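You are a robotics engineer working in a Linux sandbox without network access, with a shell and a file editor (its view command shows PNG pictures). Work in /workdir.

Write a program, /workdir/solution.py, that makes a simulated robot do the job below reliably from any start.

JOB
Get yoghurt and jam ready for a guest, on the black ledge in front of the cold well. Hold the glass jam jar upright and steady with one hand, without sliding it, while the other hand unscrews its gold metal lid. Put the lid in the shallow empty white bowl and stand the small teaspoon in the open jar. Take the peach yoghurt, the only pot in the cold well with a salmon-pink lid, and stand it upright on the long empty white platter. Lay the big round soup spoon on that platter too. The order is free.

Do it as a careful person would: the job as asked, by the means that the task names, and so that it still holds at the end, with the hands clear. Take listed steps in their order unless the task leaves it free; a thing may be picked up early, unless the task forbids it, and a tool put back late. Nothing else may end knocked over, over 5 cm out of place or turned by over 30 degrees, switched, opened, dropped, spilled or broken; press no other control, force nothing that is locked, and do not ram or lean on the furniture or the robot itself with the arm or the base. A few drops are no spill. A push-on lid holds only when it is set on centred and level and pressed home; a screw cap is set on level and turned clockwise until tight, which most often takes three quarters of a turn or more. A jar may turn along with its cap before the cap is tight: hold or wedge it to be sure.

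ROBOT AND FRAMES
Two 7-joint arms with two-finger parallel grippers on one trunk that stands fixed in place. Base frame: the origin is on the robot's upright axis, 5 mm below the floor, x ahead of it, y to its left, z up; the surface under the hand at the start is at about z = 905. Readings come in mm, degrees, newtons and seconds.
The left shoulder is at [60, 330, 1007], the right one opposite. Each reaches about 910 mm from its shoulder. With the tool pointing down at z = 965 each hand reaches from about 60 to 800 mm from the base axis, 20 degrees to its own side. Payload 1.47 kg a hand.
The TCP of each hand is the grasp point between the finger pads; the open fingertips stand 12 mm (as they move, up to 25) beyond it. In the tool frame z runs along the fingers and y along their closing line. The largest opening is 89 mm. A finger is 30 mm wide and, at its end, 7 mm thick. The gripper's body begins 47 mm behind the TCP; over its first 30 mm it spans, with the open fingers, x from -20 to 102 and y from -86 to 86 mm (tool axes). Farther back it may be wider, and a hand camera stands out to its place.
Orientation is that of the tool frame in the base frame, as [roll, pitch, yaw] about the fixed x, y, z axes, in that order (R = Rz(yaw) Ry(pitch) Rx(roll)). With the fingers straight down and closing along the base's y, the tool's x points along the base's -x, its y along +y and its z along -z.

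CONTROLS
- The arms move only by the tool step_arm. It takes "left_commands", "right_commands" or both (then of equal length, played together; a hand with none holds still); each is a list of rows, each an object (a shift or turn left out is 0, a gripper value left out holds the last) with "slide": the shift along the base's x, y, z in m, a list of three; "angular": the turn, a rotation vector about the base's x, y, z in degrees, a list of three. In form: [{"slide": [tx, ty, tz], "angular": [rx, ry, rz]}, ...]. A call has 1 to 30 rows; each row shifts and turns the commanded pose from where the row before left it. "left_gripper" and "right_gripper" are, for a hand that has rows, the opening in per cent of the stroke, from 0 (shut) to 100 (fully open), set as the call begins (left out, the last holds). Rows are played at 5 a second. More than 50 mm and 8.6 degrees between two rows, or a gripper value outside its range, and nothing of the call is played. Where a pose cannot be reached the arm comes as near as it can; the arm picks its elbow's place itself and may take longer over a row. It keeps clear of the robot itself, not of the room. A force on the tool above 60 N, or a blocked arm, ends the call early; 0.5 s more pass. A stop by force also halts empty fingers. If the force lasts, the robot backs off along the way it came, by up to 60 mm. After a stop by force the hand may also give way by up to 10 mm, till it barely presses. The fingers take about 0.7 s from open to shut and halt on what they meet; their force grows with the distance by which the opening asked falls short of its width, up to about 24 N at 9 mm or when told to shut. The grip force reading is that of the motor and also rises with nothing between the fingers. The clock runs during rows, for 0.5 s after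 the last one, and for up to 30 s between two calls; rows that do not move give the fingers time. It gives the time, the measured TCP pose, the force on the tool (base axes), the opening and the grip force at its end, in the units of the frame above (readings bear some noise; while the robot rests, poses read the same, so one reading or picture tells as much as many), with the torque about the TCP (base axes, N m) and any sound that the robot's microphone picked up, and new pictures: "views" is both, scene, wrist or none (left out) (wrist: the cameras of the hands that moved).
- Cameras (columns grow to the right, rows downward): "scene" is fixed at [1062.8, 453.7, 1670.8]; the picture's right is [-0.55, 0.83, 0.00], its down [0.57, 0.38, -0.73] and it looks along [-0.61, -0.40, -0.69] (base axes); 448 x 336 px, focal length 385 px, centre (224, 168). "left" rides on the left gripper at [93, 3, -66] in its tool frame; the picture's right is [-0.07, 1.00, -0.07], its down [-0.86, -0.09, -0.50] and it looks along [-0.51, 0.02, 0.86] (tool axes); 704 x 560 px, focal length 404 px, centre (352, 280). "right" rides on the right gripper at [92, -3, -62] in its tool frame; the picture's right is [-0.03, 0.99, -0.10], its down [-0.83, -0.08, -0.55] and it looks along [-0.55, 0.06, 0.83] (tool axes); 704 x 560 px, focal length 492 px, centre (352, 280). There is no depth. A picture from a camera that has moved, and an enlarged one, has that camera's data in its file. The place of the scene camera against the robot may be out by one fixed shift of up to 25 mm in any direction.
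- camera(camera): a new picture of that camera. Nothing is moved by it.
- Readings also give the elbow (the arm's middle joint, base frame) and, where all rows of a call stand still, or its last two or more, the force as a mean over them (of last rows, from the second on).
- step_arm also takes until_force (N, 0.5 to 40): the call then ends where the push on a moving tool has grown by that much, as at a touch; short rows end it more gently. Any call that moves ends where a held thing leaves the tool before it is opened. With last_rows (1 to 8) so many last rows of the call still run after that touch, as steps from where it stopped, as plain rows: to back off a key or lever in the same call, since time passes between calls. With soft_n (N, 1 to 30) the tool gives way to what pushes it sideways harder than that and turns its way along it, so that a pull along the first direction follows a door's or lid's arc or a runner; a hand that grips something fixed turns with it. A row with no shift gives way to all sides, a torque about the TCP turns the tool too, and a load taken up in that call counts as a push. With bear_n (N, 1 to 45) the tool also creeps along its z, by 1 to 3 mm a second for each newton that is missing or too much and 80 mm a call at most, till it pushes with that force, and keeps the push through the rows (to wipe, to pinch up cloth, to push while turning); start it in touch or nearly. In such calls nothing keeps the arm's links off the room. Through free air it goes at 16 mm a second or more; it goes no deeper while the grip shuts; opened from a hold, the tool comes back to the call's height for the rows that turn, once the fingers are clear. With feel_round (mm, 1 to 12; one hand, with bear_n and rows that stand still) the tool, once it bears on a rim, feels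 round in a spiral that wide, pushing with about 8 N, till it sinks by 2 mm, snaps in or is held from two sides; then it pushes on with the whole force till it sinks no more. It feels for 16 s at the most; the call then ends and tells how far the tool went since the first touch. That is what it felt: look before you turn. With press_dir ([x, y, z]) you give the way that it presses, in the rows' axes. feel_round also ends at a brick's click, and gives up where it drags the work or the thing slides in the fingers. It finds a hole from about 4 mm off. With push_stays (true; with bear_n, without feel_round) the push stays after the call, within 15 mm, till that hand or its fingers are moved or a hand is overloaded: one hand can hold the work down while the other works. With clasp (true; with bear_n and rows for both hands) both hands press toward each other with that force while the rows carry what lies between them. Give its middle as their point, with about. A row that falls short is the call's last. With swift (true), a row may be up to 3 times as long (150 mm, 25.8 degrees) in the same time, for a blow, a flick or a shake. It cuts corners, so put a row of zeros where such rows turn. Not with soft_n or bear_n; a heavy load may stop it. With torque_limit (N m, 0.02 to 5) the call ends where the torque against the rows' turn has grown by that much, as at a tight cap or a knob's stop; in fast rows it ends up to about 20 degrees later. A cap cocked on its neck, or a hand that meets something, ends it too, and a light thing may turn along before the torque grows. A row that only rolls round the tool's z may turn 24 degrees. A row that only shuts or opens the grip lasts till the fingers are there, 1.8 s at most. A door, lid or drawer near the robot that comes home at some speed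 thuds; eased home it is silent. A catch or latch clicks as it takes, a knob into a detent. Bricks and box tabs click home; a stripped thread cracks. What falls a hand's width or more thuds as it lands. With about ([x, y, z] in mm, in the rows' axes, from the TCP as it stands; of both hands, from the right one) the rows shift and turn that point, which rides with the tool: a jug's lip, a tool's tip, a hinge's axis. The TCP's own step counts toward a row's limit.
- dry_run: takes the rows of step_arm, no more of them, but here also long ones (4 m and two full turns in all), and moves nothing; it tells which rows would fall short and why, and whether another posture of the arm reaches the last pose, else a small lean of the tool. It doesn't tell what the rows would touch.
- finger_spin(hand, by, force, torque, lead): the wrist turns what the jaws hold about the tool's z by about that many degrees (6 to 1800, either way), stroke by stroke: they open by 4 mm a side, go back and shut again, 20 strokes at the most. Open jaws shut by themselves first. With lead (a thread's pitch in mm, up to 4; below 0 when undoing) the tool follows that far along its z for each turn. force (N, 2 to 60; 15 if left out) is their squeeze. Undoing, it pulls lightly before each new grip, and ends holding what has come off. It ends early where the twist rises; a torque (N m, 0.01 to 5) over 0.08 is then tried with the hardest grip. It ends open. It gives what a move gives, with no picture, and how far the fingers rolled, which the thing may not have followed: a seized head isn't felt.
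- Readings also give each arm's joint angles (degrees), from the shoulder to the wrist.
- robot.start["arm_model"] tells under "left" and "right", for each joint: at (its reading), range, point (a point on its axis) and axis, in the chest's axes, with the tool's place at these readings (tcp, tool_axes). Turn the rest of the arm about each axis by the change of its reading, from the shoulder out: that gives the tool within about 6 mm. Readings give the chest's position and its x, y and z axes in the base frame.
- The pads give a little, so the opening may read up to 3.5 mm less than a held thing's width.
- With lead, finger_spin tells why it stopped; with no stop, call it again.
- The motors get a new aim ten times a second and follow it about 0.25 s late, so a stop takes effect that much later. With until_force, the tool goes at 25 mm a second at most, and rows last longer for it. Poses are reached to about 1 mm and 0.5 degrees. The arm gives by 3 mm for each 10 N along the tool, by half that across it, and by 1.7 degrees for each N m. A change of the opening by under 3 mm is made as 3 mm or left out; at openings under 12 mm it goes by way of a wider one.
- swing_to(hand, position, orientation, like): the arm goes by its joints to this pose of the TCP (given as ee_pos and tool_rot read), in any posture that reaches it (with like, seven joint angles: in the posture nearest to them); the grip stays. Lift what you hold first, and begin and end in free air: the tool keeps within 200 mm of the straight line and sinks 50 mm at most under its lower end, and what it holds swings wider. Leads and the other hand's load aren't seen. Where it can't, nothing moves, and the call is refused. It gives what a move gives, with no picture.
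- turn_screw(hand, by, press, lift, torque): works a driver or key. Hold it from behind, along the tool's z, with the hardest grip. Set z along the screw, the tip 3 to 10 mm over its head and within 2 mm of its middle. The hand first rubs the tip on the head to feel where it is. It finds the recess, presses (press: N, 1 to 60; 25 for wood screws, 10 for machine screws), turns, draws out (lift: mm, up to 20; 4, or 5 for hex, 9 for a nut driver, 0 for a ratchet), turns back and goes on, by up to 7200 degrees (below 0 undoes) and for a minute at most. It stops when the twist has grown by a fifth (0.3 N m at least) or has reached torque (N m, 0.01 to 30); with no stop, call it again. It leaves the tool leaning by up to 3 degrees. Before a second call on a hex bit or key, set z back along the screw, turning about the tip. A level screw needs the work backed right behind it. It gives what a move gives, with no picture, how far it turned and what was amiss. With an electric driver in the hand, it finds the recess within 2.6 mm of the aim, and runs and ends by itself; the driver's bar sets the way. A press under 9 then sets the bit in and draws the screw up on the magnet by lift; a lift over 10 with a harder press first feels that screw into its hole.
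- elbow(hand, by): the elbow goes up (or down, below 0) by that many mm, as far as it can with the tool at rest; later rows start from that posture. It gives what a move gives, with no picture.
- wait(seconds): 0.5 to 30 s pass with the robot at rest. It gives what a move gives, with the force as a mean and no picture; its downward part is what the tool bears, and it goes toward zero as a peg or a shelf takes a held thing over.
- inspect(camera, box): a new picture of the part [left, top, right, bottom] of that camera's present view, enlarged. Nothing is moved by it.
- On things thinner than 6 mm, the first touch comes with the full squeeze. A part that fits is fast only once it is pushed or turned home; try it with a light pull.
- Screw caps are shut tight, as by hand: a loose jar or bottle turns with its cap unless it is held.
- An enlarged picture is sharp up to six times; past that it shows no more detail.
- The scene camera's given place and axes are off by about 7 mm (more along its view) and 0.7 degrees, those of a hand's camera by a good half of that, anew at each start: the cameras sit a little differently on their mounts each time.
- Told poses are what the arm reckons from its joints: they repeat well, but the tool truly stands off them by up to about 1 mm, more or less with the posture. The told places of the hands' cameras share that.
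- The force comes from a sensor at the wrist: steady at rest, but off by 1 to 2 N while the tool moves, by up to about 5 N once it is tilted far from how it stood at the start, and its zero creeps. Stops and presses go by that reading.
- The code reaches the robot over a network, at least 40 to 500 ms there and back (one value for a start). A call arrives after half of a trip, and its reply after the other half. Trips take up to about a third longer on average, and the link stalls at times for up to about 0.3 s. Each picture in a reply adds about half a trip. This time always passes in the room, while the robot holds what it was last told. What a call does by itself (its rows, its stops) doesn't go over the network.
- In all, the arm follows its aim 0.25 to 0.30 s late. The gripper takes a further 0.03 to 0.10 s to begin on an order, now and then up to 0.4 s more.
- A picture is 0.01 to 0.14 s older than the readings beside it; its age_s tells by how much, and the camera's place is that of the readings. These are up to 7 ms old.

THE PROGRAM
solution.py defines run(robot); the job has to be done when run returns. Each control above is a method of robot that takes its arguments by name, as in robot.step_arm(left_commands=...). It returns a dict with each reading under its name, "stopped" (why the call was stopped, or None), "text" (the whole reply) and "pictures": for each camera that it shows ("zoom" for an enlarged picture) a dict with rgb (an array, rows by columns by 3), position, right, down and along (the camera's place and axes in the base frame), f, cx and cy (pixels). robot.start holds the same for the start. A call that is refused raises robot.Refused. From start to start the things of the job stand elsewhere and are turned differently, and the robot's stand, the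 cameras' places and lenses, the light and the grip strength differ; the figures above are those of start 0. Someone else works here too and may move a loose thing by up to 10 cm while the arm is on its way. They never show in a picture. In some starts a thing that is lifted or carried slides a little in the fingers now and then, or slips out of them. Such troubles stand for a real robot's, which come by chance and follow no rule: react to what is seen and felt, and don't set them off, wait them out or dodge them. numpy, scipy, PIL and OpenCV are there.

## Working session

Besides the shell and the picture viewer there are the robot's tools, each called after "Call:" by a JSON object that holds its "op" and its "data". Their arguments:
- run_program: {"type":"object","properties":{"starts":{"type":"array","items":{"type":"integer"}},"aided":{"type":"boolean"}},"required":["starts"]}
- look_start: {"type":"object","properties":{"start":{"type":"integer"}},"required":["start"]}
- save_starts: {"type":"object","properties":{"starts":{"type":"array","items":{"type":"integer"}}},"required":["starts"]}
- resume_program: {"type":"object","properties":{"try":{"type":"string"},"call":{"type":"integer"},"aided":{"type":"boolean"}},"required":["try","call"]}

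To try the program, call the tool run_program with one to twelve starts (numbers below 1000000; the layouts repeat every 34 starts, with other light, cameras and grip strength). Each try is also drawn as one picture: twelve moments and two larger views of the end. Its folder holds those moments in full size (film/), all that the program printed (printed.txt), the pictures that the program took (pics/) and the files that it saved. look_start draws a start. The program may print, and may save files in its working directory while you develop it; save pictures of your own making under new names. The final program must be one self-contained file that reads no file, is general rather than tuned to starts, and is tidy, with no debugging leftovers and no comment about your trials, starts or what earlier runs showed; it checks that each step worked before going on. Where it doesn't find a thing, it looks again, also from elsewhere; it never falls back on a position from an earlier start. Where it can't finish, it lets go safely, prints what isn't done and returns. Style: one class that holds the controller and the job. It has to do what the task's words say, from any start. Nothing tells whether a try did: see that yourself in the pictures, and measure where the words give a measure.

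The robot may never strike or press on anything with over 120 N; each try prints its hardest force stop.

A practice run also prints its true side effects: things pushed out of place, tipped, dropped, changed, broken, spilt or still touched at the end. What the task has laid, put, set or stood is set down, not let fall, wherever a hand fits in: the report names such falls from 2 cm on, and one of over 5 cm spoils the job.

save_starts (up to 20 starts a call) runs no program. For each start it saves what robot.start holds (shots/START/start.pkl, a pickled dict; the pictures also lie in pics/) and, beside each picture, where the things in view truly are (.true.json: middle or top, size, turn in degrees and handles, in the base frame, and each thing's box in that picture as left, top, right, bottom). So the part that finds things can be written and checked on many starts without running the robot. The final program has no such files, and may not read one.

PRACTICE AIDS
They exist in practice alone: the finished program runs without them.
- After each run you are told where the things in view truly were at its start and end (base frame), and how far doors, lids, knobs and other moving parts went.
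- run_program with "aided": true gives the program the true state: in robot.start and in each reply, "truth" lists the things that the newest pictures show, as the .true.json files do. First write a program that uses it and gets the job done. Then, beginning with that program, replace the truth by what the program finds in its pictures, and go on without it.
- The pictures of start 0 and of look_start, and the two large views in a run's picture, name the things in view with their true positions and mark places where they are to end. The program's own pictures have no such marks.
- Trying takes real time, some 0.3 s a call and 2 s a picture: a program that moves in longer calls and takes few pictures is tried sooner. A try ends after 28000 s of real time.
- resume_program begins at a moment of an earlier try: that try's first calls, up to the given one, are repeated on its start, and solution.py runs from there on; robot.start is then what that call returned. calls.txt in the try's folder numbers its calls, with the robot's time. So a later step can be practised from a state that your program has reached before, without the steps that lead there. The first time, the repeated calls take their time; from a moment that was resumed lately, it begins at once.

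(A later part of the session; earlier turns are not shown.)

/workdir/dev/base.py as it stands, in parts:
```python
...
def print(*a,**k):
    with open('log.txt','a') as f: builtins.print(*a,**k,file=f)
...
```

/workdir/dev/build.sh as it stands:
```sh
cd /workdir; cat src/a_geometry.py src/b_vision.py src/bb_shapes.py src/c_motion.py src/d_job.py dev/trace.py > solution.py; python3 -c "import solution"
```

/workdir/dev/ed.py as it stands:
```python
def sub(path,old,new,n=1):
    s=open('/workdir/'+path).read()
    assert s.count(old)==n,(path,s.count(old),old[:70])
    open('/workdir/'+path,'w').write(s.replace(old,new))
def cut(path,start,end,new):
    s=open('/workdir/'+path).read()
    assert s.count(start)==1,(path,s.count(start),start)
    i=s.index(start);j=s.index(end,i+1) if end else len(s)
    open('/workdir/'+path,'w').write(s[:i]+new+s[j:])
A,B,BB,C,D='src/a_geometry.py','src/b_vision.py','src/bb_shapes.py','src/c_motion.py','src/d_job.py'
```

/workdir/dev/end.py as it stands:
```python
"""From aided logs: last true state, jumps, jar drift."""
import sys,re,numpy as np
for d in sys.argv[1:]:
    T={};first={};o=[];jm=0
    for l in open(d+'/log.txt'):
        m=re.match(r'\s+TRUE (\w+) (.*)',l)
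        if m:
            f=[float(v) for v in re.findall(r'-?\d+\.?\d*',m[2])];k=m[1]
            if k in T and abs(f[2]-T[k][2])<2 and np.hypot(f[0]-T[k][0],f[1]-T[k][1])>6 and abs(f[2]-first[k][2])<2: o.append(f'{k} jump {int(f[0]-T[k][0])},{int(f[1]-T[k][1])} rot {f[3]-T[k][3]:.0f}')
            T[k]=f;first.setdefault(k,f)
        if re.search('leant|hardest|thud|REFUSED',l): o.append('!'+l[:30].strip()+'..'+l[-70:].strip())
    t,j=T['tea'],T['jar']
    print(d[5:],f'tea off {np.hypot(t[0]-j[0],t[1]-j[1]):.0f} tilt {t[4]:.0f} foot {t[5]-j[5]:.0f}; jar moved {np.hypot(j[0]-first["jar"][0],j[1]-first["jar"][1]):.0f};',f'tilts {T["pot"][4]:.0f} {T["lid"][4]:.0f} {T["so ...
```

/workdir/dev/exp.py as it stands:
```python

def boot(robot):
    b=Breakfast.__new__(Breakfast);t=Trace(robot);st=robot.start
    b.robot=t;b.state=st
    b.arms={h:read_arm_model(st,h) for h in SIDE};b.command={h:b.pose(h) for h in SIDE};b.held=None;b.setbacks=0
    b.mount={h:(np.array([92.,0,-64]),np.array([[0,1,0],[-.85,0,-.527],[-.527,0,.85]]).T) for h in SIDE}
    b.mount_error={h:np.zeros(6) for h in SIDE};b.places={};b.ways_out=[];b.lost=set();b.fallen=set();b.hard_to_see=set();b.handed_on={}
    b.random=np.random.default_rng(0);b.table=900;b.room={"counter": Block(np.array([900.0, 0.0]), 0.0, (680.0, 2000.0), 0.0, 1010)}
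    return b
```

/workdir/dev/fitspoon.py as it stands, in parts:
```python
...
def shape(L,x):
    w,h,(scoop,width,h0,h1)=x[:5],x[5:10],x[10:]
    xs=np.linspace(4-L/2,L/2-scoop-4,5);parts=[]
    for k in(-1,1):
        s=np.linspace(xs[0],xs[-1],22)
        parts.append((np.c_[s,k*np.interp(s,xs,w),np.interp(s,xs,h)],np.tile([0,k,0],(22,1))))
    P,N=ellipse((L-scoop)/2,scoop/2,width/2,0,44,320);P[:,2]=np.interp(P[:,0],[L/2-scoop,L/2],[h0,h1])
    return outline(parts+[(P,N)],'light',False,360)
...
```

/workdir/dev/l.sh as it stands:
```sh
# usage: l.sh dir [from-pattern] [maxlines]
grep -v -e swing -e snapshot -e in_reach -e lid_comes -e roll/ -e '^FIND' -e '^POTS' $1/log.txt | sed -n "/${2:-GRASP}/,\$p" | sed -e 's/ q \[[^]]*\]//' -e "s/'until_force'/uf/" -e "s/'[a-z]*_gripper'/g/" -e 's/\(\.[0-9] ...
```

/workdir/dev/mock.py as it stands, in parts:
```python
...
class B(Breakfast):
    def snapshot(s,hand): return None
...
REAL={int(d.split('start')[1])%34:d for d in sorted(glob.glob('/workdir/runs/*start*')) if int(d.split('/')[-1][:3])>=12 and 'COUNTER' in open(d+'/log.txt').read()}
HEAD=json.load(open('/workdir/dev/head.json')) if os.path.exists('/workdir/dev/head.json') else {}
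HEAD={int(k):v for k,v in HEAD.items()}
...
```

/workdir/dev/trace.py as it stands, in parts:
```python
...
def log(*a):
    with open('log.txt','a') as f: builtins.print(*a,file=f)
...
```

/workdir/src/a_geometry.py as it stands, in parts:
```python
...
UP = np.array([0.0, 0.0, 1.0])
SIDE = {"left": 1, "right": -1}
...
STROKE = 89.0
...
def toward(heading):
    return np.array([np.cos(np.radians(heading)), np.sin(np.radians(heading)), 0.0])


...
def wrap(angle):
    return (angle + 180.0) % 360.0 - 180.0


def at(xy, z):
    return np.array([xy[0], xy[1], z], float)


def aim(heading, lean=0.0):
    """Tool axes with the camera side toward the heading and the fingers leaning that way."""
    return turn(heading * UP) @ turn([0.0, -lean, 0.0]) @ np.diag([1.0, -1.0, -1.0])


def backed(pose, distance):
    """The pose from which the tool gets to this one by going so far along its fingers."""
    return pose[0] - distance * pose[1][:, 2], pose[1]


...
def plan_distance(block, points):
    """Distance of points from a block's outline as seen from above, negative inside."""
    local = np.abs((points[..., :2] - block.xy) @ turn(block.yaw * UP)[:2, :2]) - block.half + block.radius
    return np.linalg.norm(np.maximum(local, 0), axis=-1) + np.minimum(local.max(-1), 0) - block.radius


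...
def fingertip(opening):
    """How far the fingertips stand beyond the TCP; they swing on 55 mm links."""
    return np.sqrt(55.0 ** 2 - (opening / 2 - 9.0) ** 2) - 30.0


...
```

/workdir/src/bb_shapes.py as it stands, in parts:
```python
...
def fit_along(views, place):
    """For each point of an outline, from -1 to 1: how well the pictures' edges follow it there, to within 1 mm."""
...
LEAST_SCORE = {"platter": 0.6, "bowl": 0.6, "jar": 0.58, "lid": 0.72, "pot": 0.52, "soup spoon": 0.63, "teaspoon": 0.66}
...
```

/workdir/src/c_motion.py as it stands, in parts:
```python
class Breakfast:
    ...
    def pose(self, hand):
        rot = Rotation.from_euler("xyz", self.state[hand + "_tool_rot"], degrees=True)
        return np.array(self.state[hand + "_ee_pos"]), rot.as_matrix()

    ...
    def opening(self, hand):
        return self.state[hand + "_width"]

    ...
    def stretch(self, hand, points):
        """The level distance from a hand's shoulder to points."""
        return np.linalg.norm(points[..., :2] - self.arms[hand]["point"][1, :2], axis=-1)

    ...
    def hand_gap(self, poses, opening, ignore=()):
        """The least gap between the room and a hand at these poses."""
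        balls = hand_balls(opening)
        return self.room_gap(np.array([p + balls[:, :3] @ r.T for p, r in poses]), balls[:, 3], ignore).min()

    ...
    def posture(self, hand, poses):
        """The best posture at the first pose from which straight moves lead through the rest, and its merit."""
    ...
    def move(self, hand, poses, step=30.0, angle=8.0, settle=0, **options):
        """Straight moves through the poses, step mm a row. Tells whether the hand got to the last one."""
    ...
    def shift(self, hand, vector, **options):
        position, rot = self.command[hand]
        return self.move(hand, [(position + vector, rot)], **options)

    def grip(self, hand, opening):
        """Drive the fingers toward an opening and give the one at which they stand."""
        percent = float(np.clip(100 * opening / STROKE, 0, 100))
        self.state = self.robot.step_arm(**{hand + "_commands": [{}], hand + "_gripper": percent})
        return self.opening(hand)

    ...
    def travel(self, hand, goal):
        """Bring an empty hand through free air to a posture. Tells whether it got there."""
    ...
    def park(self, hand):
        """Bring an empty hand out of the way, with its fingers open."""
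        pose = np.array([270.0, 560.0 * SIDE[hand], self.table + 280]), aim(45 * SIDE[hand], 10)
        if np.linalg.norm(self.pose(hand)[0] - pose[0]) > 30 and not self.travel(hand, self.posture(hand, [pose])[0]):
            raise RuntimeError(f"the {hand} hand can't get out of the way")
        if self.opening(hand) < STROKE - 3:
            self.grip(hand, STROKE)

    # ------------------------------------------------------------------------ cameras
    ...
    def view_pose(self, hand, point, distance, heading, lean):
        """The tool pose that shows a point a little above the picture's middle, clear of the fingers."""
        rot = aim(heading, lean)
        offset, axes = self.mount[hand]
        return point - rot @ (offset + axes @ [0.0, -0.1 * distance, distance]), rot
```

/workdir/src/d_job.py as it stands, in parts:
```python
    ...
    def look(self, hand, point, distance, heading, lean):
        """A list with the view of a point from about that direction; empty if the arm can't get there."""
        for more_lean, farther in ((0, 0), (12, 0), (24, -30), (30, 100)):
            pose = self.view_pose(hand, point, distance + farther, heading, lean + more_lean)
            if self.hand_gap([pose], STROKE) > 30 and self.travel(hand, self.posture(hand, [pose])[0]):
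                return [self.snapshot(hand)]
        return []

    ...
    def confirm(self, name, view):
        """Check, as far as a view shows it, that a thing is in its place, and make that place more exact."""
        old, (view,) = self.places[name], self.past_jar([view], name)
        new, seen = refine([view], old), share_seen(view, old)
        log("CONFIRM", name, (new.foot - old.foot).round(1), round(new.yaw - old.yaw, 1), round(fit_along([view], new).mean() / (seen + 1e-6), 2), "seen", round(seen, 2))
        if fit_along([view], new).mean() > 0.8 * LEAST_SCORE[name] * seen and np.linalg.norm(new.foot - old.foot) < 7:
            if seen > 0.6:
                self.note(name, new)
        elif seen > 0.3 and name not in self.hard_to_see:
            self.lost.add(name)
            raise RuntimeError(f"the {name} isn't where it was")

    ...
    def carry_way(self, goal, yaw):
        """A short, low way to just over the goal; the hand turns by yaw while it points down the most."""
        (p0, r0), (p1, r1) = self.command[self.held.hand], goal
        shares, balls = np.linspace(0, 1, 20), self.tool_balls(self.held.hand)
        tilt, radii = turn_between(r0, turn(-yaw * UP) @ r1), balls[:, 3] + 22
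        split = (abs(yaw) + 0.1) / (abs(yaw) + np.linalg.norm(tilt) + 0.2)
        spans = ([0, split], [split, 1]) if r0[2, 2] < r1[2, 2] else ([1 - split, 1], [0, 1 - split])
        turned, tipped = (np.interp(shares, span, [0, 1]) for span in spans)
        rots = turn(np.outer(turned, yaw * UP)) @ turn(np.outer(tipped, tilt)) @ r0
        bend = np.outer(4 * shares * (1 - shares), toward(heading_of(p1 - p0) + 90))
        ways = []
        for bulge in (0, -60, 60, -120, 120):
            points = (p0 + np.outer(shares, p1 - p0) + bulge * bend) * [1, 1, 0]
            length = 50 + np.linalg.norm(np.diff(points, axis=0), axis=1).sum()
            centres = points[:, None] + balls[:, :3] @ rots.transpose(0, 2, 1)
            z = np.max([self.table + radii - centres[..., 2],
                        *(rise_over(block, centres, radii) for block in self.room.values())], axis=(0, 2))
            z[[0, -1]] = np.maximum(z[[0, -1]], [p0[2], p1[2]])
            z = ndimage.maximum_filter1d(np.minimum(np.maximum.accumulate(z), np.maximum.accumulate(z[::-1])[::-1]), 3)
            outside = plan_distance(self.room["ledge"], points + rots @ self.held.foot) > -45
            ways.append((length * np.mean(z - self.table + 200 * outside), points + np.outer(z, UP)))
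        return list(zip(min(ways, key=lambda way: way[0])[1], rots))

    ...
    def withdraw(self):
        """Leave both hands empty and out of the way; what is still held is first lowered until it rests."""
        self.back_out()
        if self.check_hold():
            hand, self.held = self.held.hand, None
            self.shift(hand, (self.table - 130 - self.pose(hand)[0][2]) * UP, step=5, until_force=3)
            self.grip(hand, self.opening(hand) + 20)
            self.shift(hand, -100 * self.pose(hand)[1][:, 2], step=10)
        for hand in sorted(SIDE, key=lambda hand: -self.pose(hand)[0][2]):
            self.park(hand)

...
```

```bash
cd /workdir && grep -n "take_flat/approach" runs/019_start24/log.txt | tail -4 | cut -c1-150; cat > /tmp/x.py <<'E'

def run(robot):
    b=boot(robot);t=b.robot;b.dead_ends=[];h='right';b.table=901.1
    def tea():
        r=t.camera(camera='scene');r=t.camera(camera='right');return t.T['tea']
    for k in range(24):
        s=5 if k%3 else -46
        T=t.T.get('tea') if k else tea();c=np.array(T['centre']);yaw=T['yaw']
        if c[2]<890: break
        hd=yaw+180
        if abs(wrap(hd-83))>90: hd=yaw
        spot=at(c,b.table)+s*toward(yaw);rot=aim(hd)
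        b.grip(h,24)
        b.move(h,[(spot+(fingertip(24)+30)*UP,rot)])
        b.move(h,[(spot+(fingertip(24)-5)*UP,rot)],step=2,until_force=3)
        b.shift(h,0.4*UP);w=b.grip(h,0);p0=b.pose(h)[0];c0=np.array(t.T['tea']['centre'])-p0
        goal=at([420,-260+40*(k%2)],p0[2])+s*toward(-97);r1=aim(83 if hd!=yaw else 83)
        ok=b.shift(h,25*UP,step=7) and b.move(h,[(goal+[0,-50,25],r1),(goal+[60,0,25],r1),(goal+[0,0,25],r1)],step=10,settle=1)
        T=t.T['tea'];d=b.pose(h)[1].T@(np.array(T['centre'])-b.pose(h)[0])-rot.T@c0
        print(k,s,w,ok,b.opening(h),d.round(0),T['tilt'])
        if ok: b.move(h,[(goal-3*UP,r1)],step=2,until_force=3)
        b.grip(h,30);b.shift(h,40*UP)
E
cat src/a_geometry.py src/b_vision.py src/bb_shapes.py src/c_motion.py src/d_job.py dev/trace.py dev/exp.py /tmp/x.py > solution.py
```

```text
288:157 take_flat/approach/grip r 1 {'right_gripper': 100.0} t 313.7 [330.5, -59.2, 1025.9] [180, 15, 83] F [0.3, 0.6, 0.5] w 88.8 0.0 q [44, -8, 6, 1
289:158 take_flat/approach/snapshot r 0 {'seconds': 0.5} t 315.0 [330.5, -59.3, 1025.9] [180, 15, 83] F [0.3, 0.5, 0.5] w 88.8 0.1 q [44, -8, 6, 115, 
290:159 take_flat/approach/snapshot camera {'camera': 'right'} 
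293:160 take_flat/approach/grip r 1 {'right_gripper': 24.719101123595507} t 316.8 [330.3, -59.1, 1025.9] [-180, 15, 84] F [0.5, 0.3, 0.4] w 21.6 0.1 q
```

Call:
{"op": "resume_program", "data": {"try": "019_start24", "call": 160, "aided": true}}

```text
start 24: the program ran to its end; ended at 748 s after 227 calls; force stops 0; side effects: none; picture: runs/020_start24/film.png
truly, at the start (base frame, mm): apricot jam jar middle [419.0, -118.0, 952.0], turned 0.0 degrees; lid middle [419.0, -118.0, 1000.0], turned 0.0 degrees; spare bowl top [390.0, -427.0, 907.0], turned 120.0 degrees; teaspoon middle [322.0, -133.0, 908.0], turned -97.0 degrees; jam top [419.0, -118.0, 905.0], turned 0.0 degrees; peach yoghurt pot middle [728.0, -250.0, 804.0], turned -20.0 degrees; spare platter middle [506.0, 333.0, 911.0], turned 82.0 degrees; soup spoon middle [389.0, 61.0, 910.0], turned 47.0 degrees; spare bowl middle [390.0, -427.0, 926.0], turned 120.0 degrees; fridge thermostat middle [284.0, -140.0, 791.0], turned to -25.0 degrees (shut -75.0, open 75.0); fridge switch middle [294.0, -55.0, 793.0], turned to 10.0 degrees (shut -10.0, open 10.0)
truly, at the end (base frame, mm): apricot jam jar middle [421.0, -114.0, 952.0], turned 1.0 degrees; lid middle [392.0, -442.0, 914.0], turned -48.0 degrees; spare bowl top [391.0, -441.0, 907.0], turned 112.0 degrees; teaspoon middle [422.0, -221.0, 908.0], turned -100.0 degrees; jam top [421.0, -114.0, 905.0], turned 1.0 degrees; peach yoghurt pot middle [492.0, 241.0, 938.0], turned -4.0 degrees; spare platter middle [506.0, 333.0, 911.0], turned 82.0 degrees; soup spoon middle [496.0, 370.0, 914.0], turned 66.0 degrees; spare bowl middle [391.0, -441.0, 926.0], turned 112.0 degrees; kitchen scale tare button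 middle [594.0, -496.0, 920.0], slid to -0.0 (shut 0.0, open 2.0); foil lid middle [624.0, -7.0, 828.0], its own corners [[596.0, -10.0, 830.0], [633.0, -35.0, 837.0], [653.0, -3.0, 827.0], [616.0, 20.0, 820.0]], 100% lying open; foil lid middle [735.0, -174.0, 837.0], its own corners [[762.0, -152.0, 837.0], [711.0, -149.0, 837.0], [707.0, -200.0, 837.0], [759.0, -204.0, 837.0]], 100% lying open; foil lid middle [654.0, -5.0, 829.0], its own corners [[643.0, -20.0, 851.0], [668.0, 18.0, 845.0], [665.0, 10.0, 807.0], [641.0, -26.0, 814.0]], 21% lying open; cream cheese portion middle [661.0, -9.0, 829.0], turned 55.0 degrees; foil lid middle [674.0, -28.0, 822.0], its own corners [[653.0, -12.0, 810.0], [656.0, -49.0, 836.0], [694.0, -43.0, 835.0], [690.0, -8.0, 810.0]], 98% lying open; cream cheese portion middle [674.0, -32.0, 815.0], turned -83.0 degrees
truly, parts that move: fridge thermostat turns from -75 (shut) to 75 (open) degrees: -25 at the start, -25 to -25 on the way, -25 at the end; fridge switch turns from -10 (shut) to 10 (open) degrees: 10 at the start, 10 to 10 on the way, 10 at the end; kitchen scale tare button slides from 0 (shut) to 2 (open) mm: -0 at the start, -0 to -0 on the way, -0 at the end; cold well thermostat turns from -75 (shut) to 75 (open) degrees: -25 at the start, -25 to -25 on the way, -25 at the end
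0 -46 9.2 True 8.4 [ 1. -0.  0.] 6
1 5 6.4 True 6.4 [-1. -0. -0.] 8
2 5 0.0 True 0.0 [41. -3. 24.] 18
3 -46 0.0 True 0.0 [-1.  2. 25.] 5
4 5 0.0 False 0.0 [ 0.  0. 14.] 18
5 5 0.0 True 0.0 [ 1.  3. 24.] 18
6 -46 0.0 True 0.0 [41.  0. 25.] 13
7 5 0.0 False 0.0 [-0. -2. 15.] 5
8 5 0.0 True 0.0 [41.  0. 24.] 0
9 -46 0.0 True 0.0 [ 2.  2. 25.] 5
10 5 0.0 False 0.0 [ 0. -1. 13.] 5
11 5 0.0 False 0.0 [ 0.  0. 14.] 0
12 -46 0.0 True 0.0 [42. -1. 25.] 0
13 5 0.0 False 0.0 [-0.  0. 14.] 5
14 5 0.0 True 0.0 [40.  0. 25.] 0
15 -46 0.0 True 0.0 [ 2.  2. 25.] 18
16 5 0.0 False 0.0 [ 0.  0. 12.] 6
17 5 0.0 False 0.0 [ 1.  0. 14.] 1
18 -46 0.0 True 0.0 [40. -0. 25.] 1
19 5 0.0 True 0.0 [ 1.  7. 24.] 13
20 5 0.0 True 0.0 [39. -2. 24.] 18
21 -46 0.0 True 0.0 [-1.  3. 25.] 5
22 5 0.0 False 0.0 [ 0.  0. 14.] 0
23 5 0.0 True 0.0 [-1.  4. 25.] 13
```

```bash
cd /workdir && W=200 sh dev/l.sh runs/020_start24 "^1[0-9] " 32
```

```text
10 <module>/run/move r 6  t 337.5 [426.7,-213.4,951.5] [180,0,83] F [0.2,0.2,0.1] w 8.4 26.8   
      TRUE tea [421,-259,933] -96.0 6 [923.0,943.0] [[423.0,-240.0,932.0]]
11 <module>/run/move r 14 {uf: 3} t 340.2 [427.1,-213.6,937.6] [180,0,83] F [-0.1,0.5,1.2] w 8.4 26.5  stopped in row 10 (right hand): the force on the tool changed by as much as was asked; the comman
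      TRUE tea [422,-259,919] -96.0 6 [910.0,928.0] [[424.0,-240.0,918.0]]
12 <module>/run/grip r 1 {g: 33.70} t 341.6 [426.4,-214.0,938.0] [-180,0,83] F [0.1,0.4,0.4] w 30.4 0.1   
      TRUE tea [421,-258,908] -96.0 5 [900.0,916.0] [[423.0,-239.0,908.0]]
13 run/shift/move r 2  t 342.7 [426.1,-214.5,977.6] [-180,0,83] F [0.1,0.6,0.4] w 30.4 0.2   
14 <module>/run/grip r 1 {g: 26.96} t 343.9 [426.0,-213.8,977.7] [-180,0,83] F [0.1,0.2,0.5] w 24.4 0.1   
15 <module>/run/move r 2  t 345.1 [419.4,-263.9,956.1] [180,0,84] F [-0.1,0.4,0.5] w 24.4 0.1   
16 <module>/run/move r 18 {uf: 3} t 349.4 [419.8,-263.7,926.0] [-180,0,84] F [-0.1,0.1,1.5] w 24.4 0.2  stopped in row 18 (right hand): the force on the tool changed by as much as was asked; the comma
      TRUE jar [444,-134,952] 26.0 0 [901.0,1004.0] 
17 run/shift/move r 1  t 350.4 [419.8,-263.7,926.0] [180,0,84] F [-0.2,0.0,1.0] w 24.4 0.0   
18 <module>/run/grip r 1 {g: 0.0} t 351.7 [419.9,-263.7,926.1] [180,0,84] F [-0.1,0.3,1.3] w 6.4 26.0   
      TRUE tea [421,-258,908] -96.0 9 [899.0,917.0] [[423.0,-239.0,908.0]]
19 run/shift/move r 4  t 353.4 [419.7,-263.6,951.5] [-180,1,84] F [0.0,0.4,0.2] w 6.4 26.1   
      TRUE tea [421,-259,933] -95.0 8 [924.0,943.0] [[423.0,-239.0,933.0]]
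20 <module>/run/move r 17  t 357.6 [419.3,-224.9,950.8] [180,0,83] F [0.4,-0.1,0.5] w 6.4 25.8   
      TRUE jar [415,-118,952] -2.0 0 [901.0,1004.0] 
      TRUE tea [420,-220,933] -96.0 8 [923.0,942.0] [[422.0,-200.0,932.0]]
21 <module>/run/move r 14 {uf: 3} t 360.2 [420.5,-224.4,938.2] [180,0,83] F [-0.2,0.0,2.0] w 6.4 26.2  stopped in row 9 (right hand): the force on the tool changed by as much as was asked; the command
      TRUE tea [421,-219,920] -96.0 9 [910.0,930.0] [[423.0,-200.0,920.0]]
22 <module>/run/grip r 1 {g: 33.70} t 361.4 [419.7,-225.1,938.6] [-180,0,83] F [-0.4,-0.1,1.6] w 30.0 0.0   
      TRUE tea [423,-220,908] -98.0 0 [901.0,915.0] [[426.0,-201.0,908.0]]
23 run/shift/move r 2  t 362.6 [419.3,-225.5,978.3] [-180,0,83] F [-0.1,0.2,0.4] w 30.0 0.0   
24 <module>/run/grip r 1 {g: 26.96} t 363.7 [419.5,-225.6,978.3] [-180,0,83] F [-0.1,0.2,0.5] w 24.0 0.0   
25 <module>/run/move r 1  t 364.9 [421.2,-225.9,955.6] [-180,0,82] F [-0.1,0.4,0.7] w 24.0 0.0   
26 <module>/run/move r 18 {uf: 3} t 368.1 [421.7,-225.3,938.8] [-180,0,82] F [0.2,0.2,1.5] w 24.0 0.0  stopped in row 12 (right hand): the force on the tool changed by as much as was asked; the comman
27 run/shift/move r 1  t 369.0 [421.2,-226.2,938.8] [-180,0,82] F [-0.2,0.2,1.0] w 24.0 0.0   
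28 <module>/run/grip r 1 {g: 0.0} t 370.2 [420.7,-225.1,939.1] [-180,0,82] F [0.3,-0.4,2.4] w 0.0 21.9   
      TRUE tea [421,-220,908] -98.0 18 [896.0,920.0] [[423.0,-201.0,908.0]]
29 run/shift/move r 4  t 371.8 [420.7,-225.8,963.9] [-180,0,82] F [0.0,0.4,0.5] w 0.0 21.9   
30 <module>/run/move r 24  t 377.4 [418.6,-266.4,963.4] [-180,0,83] F [0.1,0.6,0.5] w 0.0 21.9   
```

```bash
cd /workdir && cat > /tmp/x.py <<'E'

def run(robot):
    b=boot(robot);t=b.robot;b.dead_ends=[];h='right';b.table=901.1
    t.camera(camera='right');out=[]
    for k in range(40):
        s=5 if k%2 else -46
        T=t.T['tea'];c=np.array(T['centre']);yaw=T['yaw']
        if c[2]<890 or not 310<c[0]<560: break
        hd=yaw+180
        if abs(wrap(hd-83))>90: hd=yaw
        spot=at(c,b.table)+s*toward(yaw);rot=aim(hd)
        b.grip(h,24)
        b.move(h,[(spot+(fingertip(24)+20)*UP,rot)])
        b.move(h,[(spot+(fingertip(24)-5)*UP,rot)],step=2,until_force=3)
        b.shift(h,0.4*UP);w=b.grip(h,0);p0=b.pose(h)[0];c0=np.array(t.T['tea']['centre'])-p0;t0=t.T['tea']['tilt']
        goal=at([440,60],p0[2])+s*toward(-97);r1=aim(83)
        ok=b.shift(h,45*UP,step=7) and b.move(h,[(goal+[-115,0,45],r1),(goal+[0,0,45],r1)],step=10,settle=1)
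        T=t.T['tea'];d=b.pose(h)[1].T@(np.array(T['centre'])-b.pose(h)[0])-rot.T@c0
        print(k,s,w,ok,b.opening(h),d.round(0).astype(int),t0,T['tilt'])
        if ok: b.move(h,[(goal-3*UP,r1)],step=3,until_force=3)
        b.grip(h,30);b.shift(h,30*UP)
E
cat src/a_geometry.py src/b_vision.py src/bb_shapes.py src/c_motion.py src/d_job.py dev/trace.py dev/exp.py /tmp/x.py > solution.py
```

```text
(no output)
```

Call:
{"op": "resume_program", "data": {"try": "019_start24", "call": 160, "aided": true}}

```text
start 24: the program ran to its end; ended at 1144 s after 390 calls; force stops 0; side effects: none; picture: runs/021_start24/film.png
truly, at the start (base frame, mm): apricot jam jar middle [419.0, -118.0, 952.0], turned 0.0 degrees; lid middle [419.0, -118.0, 1000.0], turned 0.0 degrees; spare bowl top [390.0, -427.0, 907.0], turned 120.0 degrees; teaspoon middle [322.0, -133.0, 908.0], turned -97.0 degrees; jam top [419.0, -118.0, 905.0], turned 0.0 degrees; peach yoghurt pot middle [728.0, -250.0, 804.0], turned -20.0 degrees; spare platter middle [506.0, 333.0, 911.0], turned 82.0 degrees; soup spoon middle [389.0, 61.0, 910.0], turned 47.0 degrees; spare bowl middle [390.0, -427.0, 926.0], turned 120.0 degrees; fridge thermostat middle [284.0, -140.0, 791.0], turned to -25.0 degrees (shut -75.0, open 75.0); fridge switch middle [294.0, -55.0, 793.0], turned to 10.0 degrees (shut -10.0, open 10.0)
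truly, at the end (base frame, mm): apricot jam jar middle [420.0, -119.0, 952.0], turned 0.0 degrees; lid middle [391.0, -428.0, 914.0], turned -40.0 degrees; spare bowl top [390.0, -427.0, 907.0], turned 120.0 degrees; teaspoon middle [440.0, 60.0, 909.0], turned -97.0 degrees; jam top [420.0, -119.0, 905.0], turned 0.0 degrees; peach yoghurt pot middle [492.0, 241.0, 938.0], turned -4.0 degrees; spare platter middle [506.0, 333.0, 911.0], turned 82.0 degrees; soup spoon middle [496.0, 370.0, 914.0], turned 66.0 degrees; foil lid middle [491.0, 239.0, 971.0], its own corners [[464.0, 217.0, 971.0], [516.0, 214.0, 971.0], [519.0, 265.0, 971.0], [468.0, 268.0, 970.0]], 100% lying open; foil lid middle [624.0, -7.0, 828.0], its own corners [[596.0, -10.0, 830.0], [633.0, -35.0, 837.0], [653.0, -3.0, 827.0], [616.0, 20.0, 820.0]], 100% lying open; foil lid middle [645.0, 65.0, 826.0], its own corners [[625.0, 85.0, 820.0], [630.0, 40.0, 817.0], [665.0, 45.0, 833.0], [659.0, 88.0, 835.0]], 100% lying open; cream cheese portion middle [648.0, 28.0, 828.0], turned -45.0 degrees; cream cheese portion middle [661.0, -9.0, 829.0], turned 55.0 degrees; butter portion middle [664.0, 122.0, 815.0], turned -6.0 degrees; cream cheese portion middle [665.0, 61.0, 797.0], turned -80.0 degrees; butter portion middle [651.0, 158.0, 802.0], turned 108.0 degrees
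truly, parts that move: fridge thermostat turns from -75 (shut) to 75 (open) degrees: -25 at the start, -25 to -25 on the way, -25 at the end; fridge switch turns from -10 (shut) to 10 (open) degrees: 10 at the start, 10 to 10 on the way, 10 at the end; cold well thermostat turns from -75 (shut) to 75 (open) degrees: -25 at the start, -25 to -25 on the way, -25 at the end
0 -46 9.2 True 9.2 [1 0 0] 0 1
1 5 6.4 False 0.0 [ 2 -1 41] 7 18
2 -46 9.2 True 9.2 [0 1 0] 16 16
3 5 6.4 True 6.4 [ 0 -1  0] 11 11
4 -46 9.2 True 9.2 [-1  2 -1] 16 16
5 5 6.4 False 0.0 [ 4 -1 45] 11 5
6 -46 9.2 True 9.2 [0 1 0] 5 5
7 5 6.4 True 6.4 [ 1 -1  0] 4 6
8 -46 9.2 True 9.2 [-1 -1  0] 0 1
9 5 6.4 True 6.4 [0 0 0] 0 4
10 -46 9.2 True 9.2 [ 2  0 -1] 0 1
11 5 6.4 True 6.4 [ 0 -1  0] 0 1
12 -46 9.2 True 9.2 [0 0 0] 1 1
13 5 6.4 False 0.0 [26 23 45] 5 18
14 -46 9.2 True 9.2 [ 0  1 -1] 16 16
15 5 6.4 True 6.4 [0 2 0] 2 2
16 -46 9.2 False 0.0 [ 4  1 43] 0 0
17 5 6.4 True 6.4 [0 0 0] 6 6
18 -46 9.2 True 8.8 [ 1  0 -3] 13 16
19 5 6.4 True 6.4 [0 1 0] 16 16
20 -46 9.2 False 0.0 [ -7 -44  44] 18 176
21 5 6.4 True 6.4 [-1  0  0] 176 177
22 -46 9.2 True 9.2 [ 1 -1  0] 177 176
23 5 6.4 True 6.4 [ 1 -1  0] 176 176
24 -46 8.8 True 8.8 [1 0 0] 176 176
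25 5 6.4 False 0.0 [18 26 47] 177 177
26 -46 9.2 True 9.2 [ 0  0 -1] 177 176
27 5 6.4 True 6.4 [-2 -1  0] 176 176
28 -46 8.8 True 8.8 [-1 -1  0] 176 176
29 5 6.4 True 6.4 [1 0 0] 176 176
30 -46 8.8 True 8.8 [ 0 -1  0] 177 176
31 5 6.4 True 6.4 [0 0 0] 177 176
32 -46 8.8 True 8.8 [0 0 1] 177 176
33 5 6.4 False 0.0 [13 31 48] 176 155
34 -46 8.8 True 8.8 [ 0 -2  0] 155 155
35 5 4.0 False 0.0 [-2  2 14] 134 176
36 -46 9.2 True 8.8 [0 0 0] 176 177
37 5 6.4 True 6.4 [ 1  0 -1] 177 176
38 -46 9.2 True 9.2 [ 2  0 16] 176 170
39 5 6.4 True 6.4 [0 0 1] 176 176
```

```bash
cd /workdir && sh dev/build.sh; for d in runs/018_start29 runs/018_start31; do grep -v -e '^ ' -e '^FIND' -e '^POTS' -e '^NOTE' $d/log.txt | grep -B4 -A3 -e REFUSED -e 'out of the way' | uniq -c | sed -e 's/ F \[[^]]*\]//' -e 's/, /,/g' | cut -c1-170; echo; done; for d in runs/018_start27 runs/018_start30; do grep -B8 -A22 "TROUBLE the lid" $d/log.txt | grep -e CONFIRM -e NOTE -e TRUE -e TROUBLE -e FIND -e camera| cut -c1-200; done
```

```text
      1 110 open_jar/unscrew/move r 6  t 236.8 [346.1,94.9,1035.3] [180,0,58] w 60.7 28.2 q [43,7,14,98,-2,76,-1]   
      1 111 open_jar/shift/move r 7  t 239.2 [346.3,95.5,1060.6] [180,0,58] w 60.7 27.4 q [43,7,14,94,-2,80,-1]   
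      1 112 open_jar/back_out/grip l 1 {'left_gripper': 98.08988764044943} t 240.6 [340.1,93.4,961.7] [-180,-80,18] w 86.9 0.0 q [80,-8,0,153,-77,86,146]   
      1 113 open_jar/back_out/move l 8  t 243.1 [269.7,71.0,974.7] [-180,-80,18] w 86.9 0.1 q [86,-6,9,149,-65,94,145]   
      1 TROUBLE the left hand can't get out of the way
      1 114 travel/<genexpr>/swing l 0  t 256.3 [178.5,62.7,1127.0] [169,-66,-7] w 86.9 0.1 q [97,-57,11,156,-58,80,100] off 4  
      1 115 travel/<genexpr>/swing l 0  t 257.7 [112.7,103.5,1191.7] [156,-76,10] w 86.9 0.1 q [97,-55,29,146,-53,97,102] off 3  
      1 116 travel/<genexpr>/swing l 0  t 259.7 [236.0,193.1,1174.9] [-165,-34,9] w 86.9 0.0 q [52,-48,14,127,-27,102,69] off 1  
      1 --
      1 CONFIRM teaspoon [-1.1  0.4 -0. ] 0.4 0.67 seen 0.48
      1 200 take_flat/close_on/grip r 1 {'right_gripper': 0.0} t 429.7 [534.3,-146.4,934.6] [180,0,-16] w 9.2 28.2 q [13,9,9,111,-2,60,38]   
      1 201 take_flat/shift/move r 1  t 430.8 [534.1,-146.3,936.3] [180,0,-16] w 9.2 27.9 q [13,9,9,111,-2,60,38]   
      1 202 travel/<genexpr>/swing l 0  t 433.0 [-29.2,368.8,1120.6] [-142,-11,162] w 88.9 0.0 q [-104,-58,9,138,-23,128,55] off 1  
      1 REFUSED swing_to it found no way there; nothing moved
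      1 203 <genexpr>/swing/swing l 0  t 435.0 [25.2,225.1,1128.0] [-133,-42,-141] w 88.9 0.1 q [-132,-69,13,149,-35,146,84] off 1  
      1 REFUSED swing_to it found no way there; nothing moved
      1 204 swing/swing/swing l 0  t 436.7 [98.2,197.0,1134.1] [-140,-61,-106] w 88.9 0.1 q [-146,-75,16,155,-41,156,98] off 0  
      3 REFUSED swing_to it found no way there; nothing moved
      1 205 swing/swing/swing l 0  t 439.1 [111.0,202.7,1114.4] [-141,-65,-96] w 88.9 0.0 q [-146,-73,13,158,-34,158,114] off 0  
      3 REFUSED swing_to it found no way there; nothing moved
      1 206 swing/swing/swing l 0  t 441.9 [80.1,198.7,1093.1] [-112,-24,-137] w 88.9 0.0 q [-138,-68,2,159,-30,155,82] off 0  
      1 REFUSED swing_to it found no way there; nothing moved
      1 207 deliver/carry/in_reach dry_run  ['every row is in reach']
      1 CARRY teaspoon right 11 6 [ 346.   93. 1035.] 91 top 243
      1 208 deliver/carry/move r 3  t 445.9 [533.7,-146.6,957.7] [180,0,-16] w 9.2 27.5 q [13,8,9,109,-2,63,38]   
      1 --
      1 220 set_down/back_out/move r 8  t 472.9 [345.7,14.0,1049.3] [180,-80,90] w 49.3 0.1 q [15,-23,10,152,100,67,-129]   
      1 221 travel/<genexpr>/swing r 0  t 475.3 [426.7,-226.0,1103.1] [-149,-38,32] w 49.3 0.1 q [-16,-29,4,133,50,79,-66] off 0  
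      1 222 travel/<genexpr>/swing r 0  t 477.7 [269.4,-559.8,1189.7] [180,-10,-45] w 49.3 0.1 q [-46,-36,-1,114,0,91,-2] off 1  
      1 223 look_around/park/grip r 1 {'right_gripper': 100.0} t 479.2 [269.7,-559.6,1189.5] [180,-10,-45] w 88.9 0.0 q [-46,-36,-1,114,0,91,-2]   
      9 REFUSED swing_to it found no way there; nothing moved
      1 224 travel/<genexpr>/swing l 0  t 485.6 [93.1,332.0,1118.9] [127,48,49] w 88.9 0.0 q [-100,-43,-3,141,11,148,-22] off 3  
      1 225 travel/<genexpr>/swing l 0  t 488.7 [253.1,415.6,1193.3] [-179,-80,-77] w 88.9 0.0 q [-65,-18,-8,124,50,140,-129] off 4  
      1 226 look_around/look/snapshot r 0 {'seconds': 0.5} t 490.1 [269.8,-559.8,1189.4] [180,-10,-45] w 88.9 0.1 q [-46,-36,-1,114,0,91,-2]   

      1 232 set_down/back_out/move r 8  t 406.9 [328.2,6.3,1045.3] [180,-80,90] w 49.1 0.0 q [52,-28,-23,155,95,52,-131]   
      1 233 travel/<genexpr>/swing r 0  t 409.0 [431.3,-234.2,1123.3] [-150,-45,32] w 49.1 0.1 q [3,-32,-12,135,48,71,-66] off 0  
      1 234 travel/<genexpr>/swing r 0  t 411.1 [269.8,-559.9,1185.1] [-180,-10,-45] w 49.1 0.1 q [-46,-36,-1,115,0,90,-2] off 1  
      1 235 look_around/park/grip r 1 {'right_gripper': 100.0} t 412.3 [270.1,-559.9,1184.7] [-180,-10,-45] w 88.9 0.1 q [-46,-36,-1,115,0,90,-2]   
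      2 REFUSED swing_to it found no way there; nothing moved
      1 236 swing/swing/swing l 0  t 413.6 [159.4,227.0,1131.1] [157,-75,-21] w 88.9 0.1 q [-106,-81,-29,162,42,158,-100] off 3  
      1 REFUSED swing_to it found no way there; nothing moved
      1 237 travel/<genexpr>/swing l 0  t 415.2 [125.8,264.1,1185.3] [131,-65,-9] w 88.9 0.0 q [-82,-62,-23,146,42,153,-95] off 3  
      1 238 travel/<genexpr>/swing l 0  t 416.8 [279.7,304.3,1176.5] [180,-62,-79] w 88.9 0.1 q [-41,-40,-8,134,50,120,-112] off 2  
      1 239 look_around/look/snapshot r 0 {'seconds': 0.5} t 417.9 [270.0,-560.0,1184.8] [-180,-10,-45] w 88.9 0.0 q [-46,-36,-1,115,0,90,-2]   

75 serve_lid/open_jar/snapshot camera {'camera': 'left'} 
CONFIRM lid [-0.9 -0.3  0. ] 0.0 0.87 seen 1.0
NOTE lid [511.9 158.6 990.5] 0.0 0.987 0.8
NOTE jar [511.9 158.6 899. ] 0.0 0.987 0.8
78 serve_lid/open_jar/snapshot camera {'camera': 'left'} 
CONFIRM lid [ 0.4 -0.2 -0. ] -0.0 0.44 seen 0.38
TROUBLE the lid isn't where it was
85 look_around/look/snapshot camera {'camera': 'left'} 
88 look_around/look/snapshot camera {'camera': 'left'} 
92 look_around/look/snapshot camera {'camera': 'left'} 
FIND lid 3 [([512.0, 159.0, 990.0], 0, 0.8), ([538.0, 154.0, 990.0], 0, 0.42), ([528.0, 179.0, 990.0], 0, 0.37), ([501.0, 158.0, 902.0], 0, 0.4), ([534.0, 162.0, 903.0], 0, 0.34), ([513.0, 131.0, 902.
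NOTE lid [512.3 158.7 989.8] -0.0 1.0 0.8
NOTE jar [512.3 158.7 899. ] -0.0 1.0 0.8
99 serve_lid/open_jar/snapshot camera {'camera': 'right'} 
CONFIRM lid [-0.2 -0.1  0. ] 0.0 0.84 seen 1.0
NOTE lid [538.2  63.6 987.9] -0.0 0.979 0.69
NOTE jar [538.2  63.6 895.2] -0.0 0.979 0.69
102 serve_lid/open_jar/snapshot camera {'camera': 'right'} 
CONFIRM lid [ 0.3  0.2 -0. ] -0.0 0.54 seen 0.37
TROUBLE the lid isn't where it was
110 look_around/look/snapshot camera {'camera': 'left'} 
113 look_around/look/snapshot camera {'camera': 'left'} 
116 look_around/look/snapshot camera {'camera': 'left'} 
FIND lid 3 [([538.0, 64.0, 987.0], 0, 0.9), ([595.0, 212.0, 987.0], 0, 0.32), ([559.0, -22.0, 987.0], 0, 0.29), ([534.0, 56.0, 900.0], 0, 0.4), ([563.0, 67.0, 898.0], 0, 0.37), ([552.0, 32.0, 898.0], 
NOTE lid [538.2  63.6 986.6] 0.0 0.999 0.9
NOTE jar [538.2  63.6 895.2] 0.0 0.999 0.9
```

```bash
cd /workdir && grep -n tilts dev/end.py | cut -c1-400; cat > /tmp/e.py <<'E'
import sys; sys.path.insert(0,'/workdir/dev')
from ed import *
sub(D,'''        for more_lean, farther in ((0, 0), (12, 0), (24, -30), (30, 100)):
            pose = self.view_pose(hand, point, distance + farther, heading, lean + more_lean)
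            if self.hand_gap([pose], STROKE) > 30 and self.travel(hand, self.posture(hand, [pose])[0]):
                return [self.snapshot(hand)]
''','''        for aside, (more_lean, farther) in product((0, -50 * SIDE[hand]), ((0, 0), (12, 0), (24, -30), (30, 100))):
            pose = self.view_pose(hand, point, distance + farther, heading + aside, lean + more_lean)
            wrist = backed(pose, 250)[0]
            if (wrist[0] > 130 and self.stretch(hand, wrist) > 100 and self.hand_gap([pose], STROKE) > 30
                    and self.travel(hand, self.posture(hand, [pose])[0])):
                return [self.snapshot(hand)]
''')
sub(D,'''        if fit_along([view], new).mean() > 0.8 * LEAST_SCORE[name] * seen and np.linalg.norm(new.foot - old.foot) < 7:''',
'''        least = 0.38 if old.shape.brighter else 0.8 * LEAST_SCORE[name]
        if fit_along([view], new).mean() > least * seen and np.linalg.norm(new.foot - old.foot) < 7:''')
sub(C,'''        """Bring an empty hand out of the way, with its fingers open."""
        pose = np.array([270.0, 560.0 * SIDE[hand], self.table + 280]), aim(45 * SIDE[hand], 10)
        if np.linalg.norm(self.pose(hand)[0] - pose[0]) > 30 and not self.travel(hand, self.posture(hand, [pose])[0]):
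            raise RuntimeError(f"the {hand} hand can't get out of the way")
        if self.opening(hand) < STROKE - 3:
            self.grip(hand, STROKE)
''','''        """Bring an empty hand out of the way, if it has a free route, and open its fingers there."""
        pose = np.array([270.0, 560.0 * SIDE[hand], self.table + 280]), aim(45 * SIDE[hand], 10)
        for _ in range(3):
            if np.linalg.norm(self.pose(hand)[0] - pose[0]) < 30 or self.travel(hand, self.posture(hand, [pose])[0]):
                if self.opening(hand) < STROKE - 3:
                    self.grip(hand, STROKE)
                return
            log("TROUBLE", "park failed", hand)
''')
sub(D,'''            outside = plan_distance(self.room["ledge"], points + rots @ self.held.foot) > -45
            ways.append((length * np.mean(z - self.table + 200 * outside), points + np.outer(z, UP)))''',
'''            brink = np.interp(plan_distance(self.room["ledge"], points + rots @ self.held.foot), [-110, -20], [0, 250])
            ways.append((length * np.mean(z - self.table + brink), points + np.outer(z, UP)))''')
sub(D,'''"""A short, low way to just over the goal; the hand turns by yaw while it points down the most."""''',
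'''"""A short, low way along the ledge to just over the goal; the hand turns by yaw while it points down most."""''')
sub(D,'''        for hand in sorted(SIDE, key=lambda hand: -self.pose(hand)[0][2]):''','''        for hand in 2 * sorted(SIDE, key=lambda hand: -self.pose(hand)[0][2]):''')
E
python3 /tmp/e.py; sh dev/build.sh; cat dev/mock.py
```

```text
13:    print(d[5:],f'tea off {np.hypot(t[0]-j[0],t[1]-j[1]):.0f} tilt {t[4]:.0f} foot {t[5]-j[5]:.0f}; jar moved {np.hypot(j[0]-first["jar"][0],j[1]-first["jar"][1]):.0f};',f'tilts {T["pot"][4]:.0f} {T["lid"][4]:.0f} {T["soup"][4]:.0f}',*o)
"""Kinematic stand-in: checks the planner alone. usage: mock.py first last [jitter seed]"""
import sys,os,json,pickle,time,io,contextlib
os.environ['OMP_NUM_THREADS']=os.environ['OPENBLAS_NUM_THREADS']='1'
sys.path.insert(0,'/workdir')
import solution as S
from solution import *
class Mock:
    class Refused(Exception): pass
    def __init__(s,k):
        s.start=pickle.load(open(f'/workdir/shots/{k}/start.pkl','rb'));s.st={a:b for a,b in s.start.items() if a!='pictures'}
        s.arm={h:read_arm_model(s.start,h) for h in SIDE};s.q={h:np.radians(s.start[h+'_joint angles']) for h in SIDE};s.n=0;s.mingap=99
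        s.start={**s.start,**s.out()}
    def out(s,text=''):
        for h in SIDE:
            p,r=forward(s.arm[h],s.q[h])[:2]
            s.st.update({h+'_ee_pos':p[0],h+'_tool_rot':Rotation.from_matrix(r[0]).as_euler('xyz',degrees=True),h+'_joint angles':np.degrees(s.q[h])})
        s.n+=1
        return {**s.st,'stopped':None,'text':text}
    def wait(s,**k): return s.out()
    def dry_run(s,**k): return {'text':''}
    def swing_to(s,hand,like,**k): s.q[hand]=np.radians(like);return s.out()
    def step_arm(s,**k):
        h='left' if 'left_commands' in k else 'right';p,r=(x[0] for x in forward(s.arm[h],s.q[h])[:2]);t=''
        if h+'_gripper' in k: s.st[h+'_width']=k[h+'_gripper']*.89 or s.w;s.st[h+'_grasp_force']=0 if k[h+'_gripper'] else 25
        for row in k[h+'_commands']:
            p=p+1000*np.array(row.get('slide',[0,0,0]));r=turn(row.get('angular',[0,0,0]))@r
            q,ok=inverse(s.arm[h],s.q[h],(p,r),12);s.q[h]=q[0]
            if not ok[0]: t='out of reach';S.log('UNREACH',h,p.round())
        return s.out(t)
N={'apricot jam jar':'jar','lid':'lid','teaspoon':'teaspoon','peach yoghurt pot':'pot','spare platter':'platter','soup spoon':'soup spoon','spare bowl':'bowl'}
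class B(Breakfast):
    def snapshot(s,hand): return None
    def confirm(s,*a): pass
    def locate(s,n):
        if n in s.lost: S.log("LOOKED",n,len(s.look_around(s.places[n].foot))) if n!="teaspoon" else 0;s.lost.discard(n)
    def look_over(s): [s.look_around(s.places[n].foot) for n in ("jar","bowl","platter")]
    def close_on(s,hand,name):
        s.robot.w={'jar':70,'lid':61,'pot':69}.get(name,8);super().close_on(hand,name)
    def survey(s):
        S.log('SWEEP',len(s.sweep()))
        T={};A=[]
        for c in ('scene','left','right'):
            for t in json.load(open(f'/workdir/shots/{s.k}/pics/000_{c}.true.json'))['things']:
                if 'centre' in t and t['name'] in N: T[N[t['name']]]=t
        if 'lid' not in T: T['lid']=dict(T['jar'],foot_top_z=[T['jar']['foot_top_z'][0]+93])
        s.table=T['lid']['foot_top_z'][0]-93;pot=np.array(T['pot']['centre']);h=T['pot']['yaw']+16+2
        if s.k in HEAD: h=HEAD[s.k]
        ahead,left=toward(h)[:2],toward(h+90)[:2];rear=pot[:2]@ahead-155;front=rear-288;end=pot[:2]@left-120
        s.room={"ledge": Block(ahead * (front + rear) / 2, h, ((rear - front) / 2, 2000), 0, s.table),
            "counter": Block(ahead * (rear + 400) + left * (end - 800), h, (400, 800), 0, s.table + 20),
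            "well": Block(ahead * (rear + 400), h, (400, 2000), 0, s.table - 45)}
        T.setdefault('bowl',dict(centre=[430,-520],yaw=0,foot_top_z=[s.table]))
        for i,j in product(range(4),range(2)):
            if i+j: s.room[f'p{i}{j}']=Block(pot[:2]+74.3*(i*ahead+j*left),0,36,36,s.table-64,0.15)
        for n,t in T.items():
            if n!='jar': s.note(n,Place(SHAPES[n],at(t['centre'],t['foot_top_z'][0]),t['yaw'],1,1))
        if s.k in REAL:
            import re
            for l in open(REAL[s.k]+'/log.txt'):
                f=[float(v) for v in re.findall(r'-?\d+\.?\d*',l)]
                if l.startswith('GRASP'): break
                if l.startswith('CAL'): s.table=f[0]
                if l.startswith('COUNTER'):
                    h,front,rear,end=f;ahead,left=toward(h)[:2],toward(h+90)[:2]
                    s.room.update({"ledge": Block(ahead * (front + rear) / 2, h, ((rear - front) / 2, 2000), 0, s.table),
            "counter": Block(ahead * (rear + 400) + left * (end - 800), h, (400, 800), 0, s.table + 20),
            "well": Block(ahead * (rear + 400), h, (400, 2000), 0, s.table - 45)})
                if l.startswith('NOTE'):
                    n=l[5:l.index('[')-1];s.note(n,Place(SHAPES[n],np.array(f[:3]),*f[3:]))
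        if s.seed:
            g=np.random.default_rng(s.seed*100+s.k)
            for n in g.permutation(['soup spoon','teaspoon','lid','bowl','platter','pot'])[:3]:
                old=s.places[n]
                for _ in range(50):
                    p=old._replace(foot=old.foot+g.uniform(40,100)*toward(g.uniform(0,360)))
                    pts=laid_out(p)[0];ok=plan_distance(s.room['well' if n=='pot' else 'ledge'],pts).max()<-8
                    if ok and all(plan_distance(b,pts).min()>12 for k,b in s.room.items() if k not in('ledge','well',n,'jar' if n=='lid' else '')): s.note(n,p);break
        s.lost.clear()
import glob
REAL={int(d.split('start')[1])%34:d for d in sorted(glob.glob('/workdir/runs/*start*')) if int(d.split('/')[-1][:3])>=12 and 'COUNTER' in open(d+'/log.txt').read()}
HEAD=json.load(open('/workdir/dev/head.json')) if os.path.exists('/workdir/dev/head.json') else {}
HEAD={int(k):v for k,v in HEAD.items()}
def one(a):
    k,seed=a;L=[];S.log=lambda *x:L.append(x);S.print=lambda *x:L.append(('PRINT',*x))
    r=Mock(k);b=B(r);b.k=k;b.seed=seed;t=time.time()
    try: b.run()
    except Exception: L.append(('CRASH',S.traceback.format_exc()[-500:]))
    o=[]
    for x in L:
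        if x[0]=='GRASP': o.append(f'{x[1][:3]}:{x[2][0]} h{x[4]} l{x[5]}'+(f' a{x[6][0]:.0f} d{-x[6][2]:.0f}' if x[1]=='pot' else ''))
        elif x[0]=='CARRY': o.append(f'>{x[3]}/{x[4]}^{x[8]}')
        elif x[0]=='JARPLAN': o.append(f'J{x[1]}:{x[2][0][1][0]}{x[2][0][2]}/{x[2][0][0]}')
        elif x[0]=='SWEEP' and x[1]==9 or x[0] in('NOTE','FELT','TROUBLE') or x[-1]==[]: pass
        else: o.append('['+' '.join(map(str,x))+']')
    o=[a for a,b in zip(o,[0]+o) if a!=b];s=' '.join(o)
    if os.environ.get('V') is None and '[' not in s and len(o)<=12: return f'{k}:ok{len(o)//2}{o[2].split(":")[0]}'
    return f'\n{k} {time.time()-t:.0f}s '+s[:int(os.environ.get('V',330))]+'\n'
if __name__=='__main__':
    from multiprocessing import Pool
    ks=eval(sys.argv[1]);seed=int(sys.argv[2]) if len(sys.argv)>2 else 0
    with Pool(2) as p:
        for l in p.imap(one,[(k,seed) for k in ks]): print(l,flush=True,end=' ')
```

```bash
cd /workdir && for s in 28 30; do grep "TRUE soup" runs/018_start$s/log.txt | sed -n '1,2p;$p'; done; python3 dev/mock.py "range(34)"
```

```text
      TRUE soup [332, 111, 917] 98.0 0 [908.0, 926.0] [[335.0, 87.0, 917.0]]
      TRUE soup [329, 111, 917] 97.0 14 [902.0, 932.0] [[332.0, 86.0, 917.0]]
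      TRUE soup [458, 186, 921] 109.0 14 [906.0, 936.0] [[467.0, 162.0, 921.0]]
      TRUE soup [418, -15, 904] 78.0 0 [894.0, 913.0] [[412.0, -39.0, 903.0]]
      TRUE soup [414, -14, 904] 77.0 12 [889.0, 918.0] [[409.0, -38.0, 904.0]]
      TRUE soup [493, 333, 908] 95.0 12 [893.0, 923.0] [[496.0, 308.0, 908.0]]
0:ok5J54 1:ok4J30 2:ok4J55 3:ok5J35 4:ok4J24 5:ok4J25 6:ok5J40 7:ok5J6 8:ok4J4 9:ok4J46 10:ok4J18 11:ok4J35 12:ok5J38 13:ok4J31 14:ok6J30 15:ok4J12 16:ok4J8 17:ok4J10 18:ok4J31 19:ok4J20 20:ok4J6 21:ok4J19 22:ok4J16 23:ok6J32 24:ok4J20 25:ok4J3 26:ok4J43 27:ok5J19 28:ok4J24 29:ok5J46 30:ok4J37 31:ok5J36 32:ok4J43 33:ok5J37 
```

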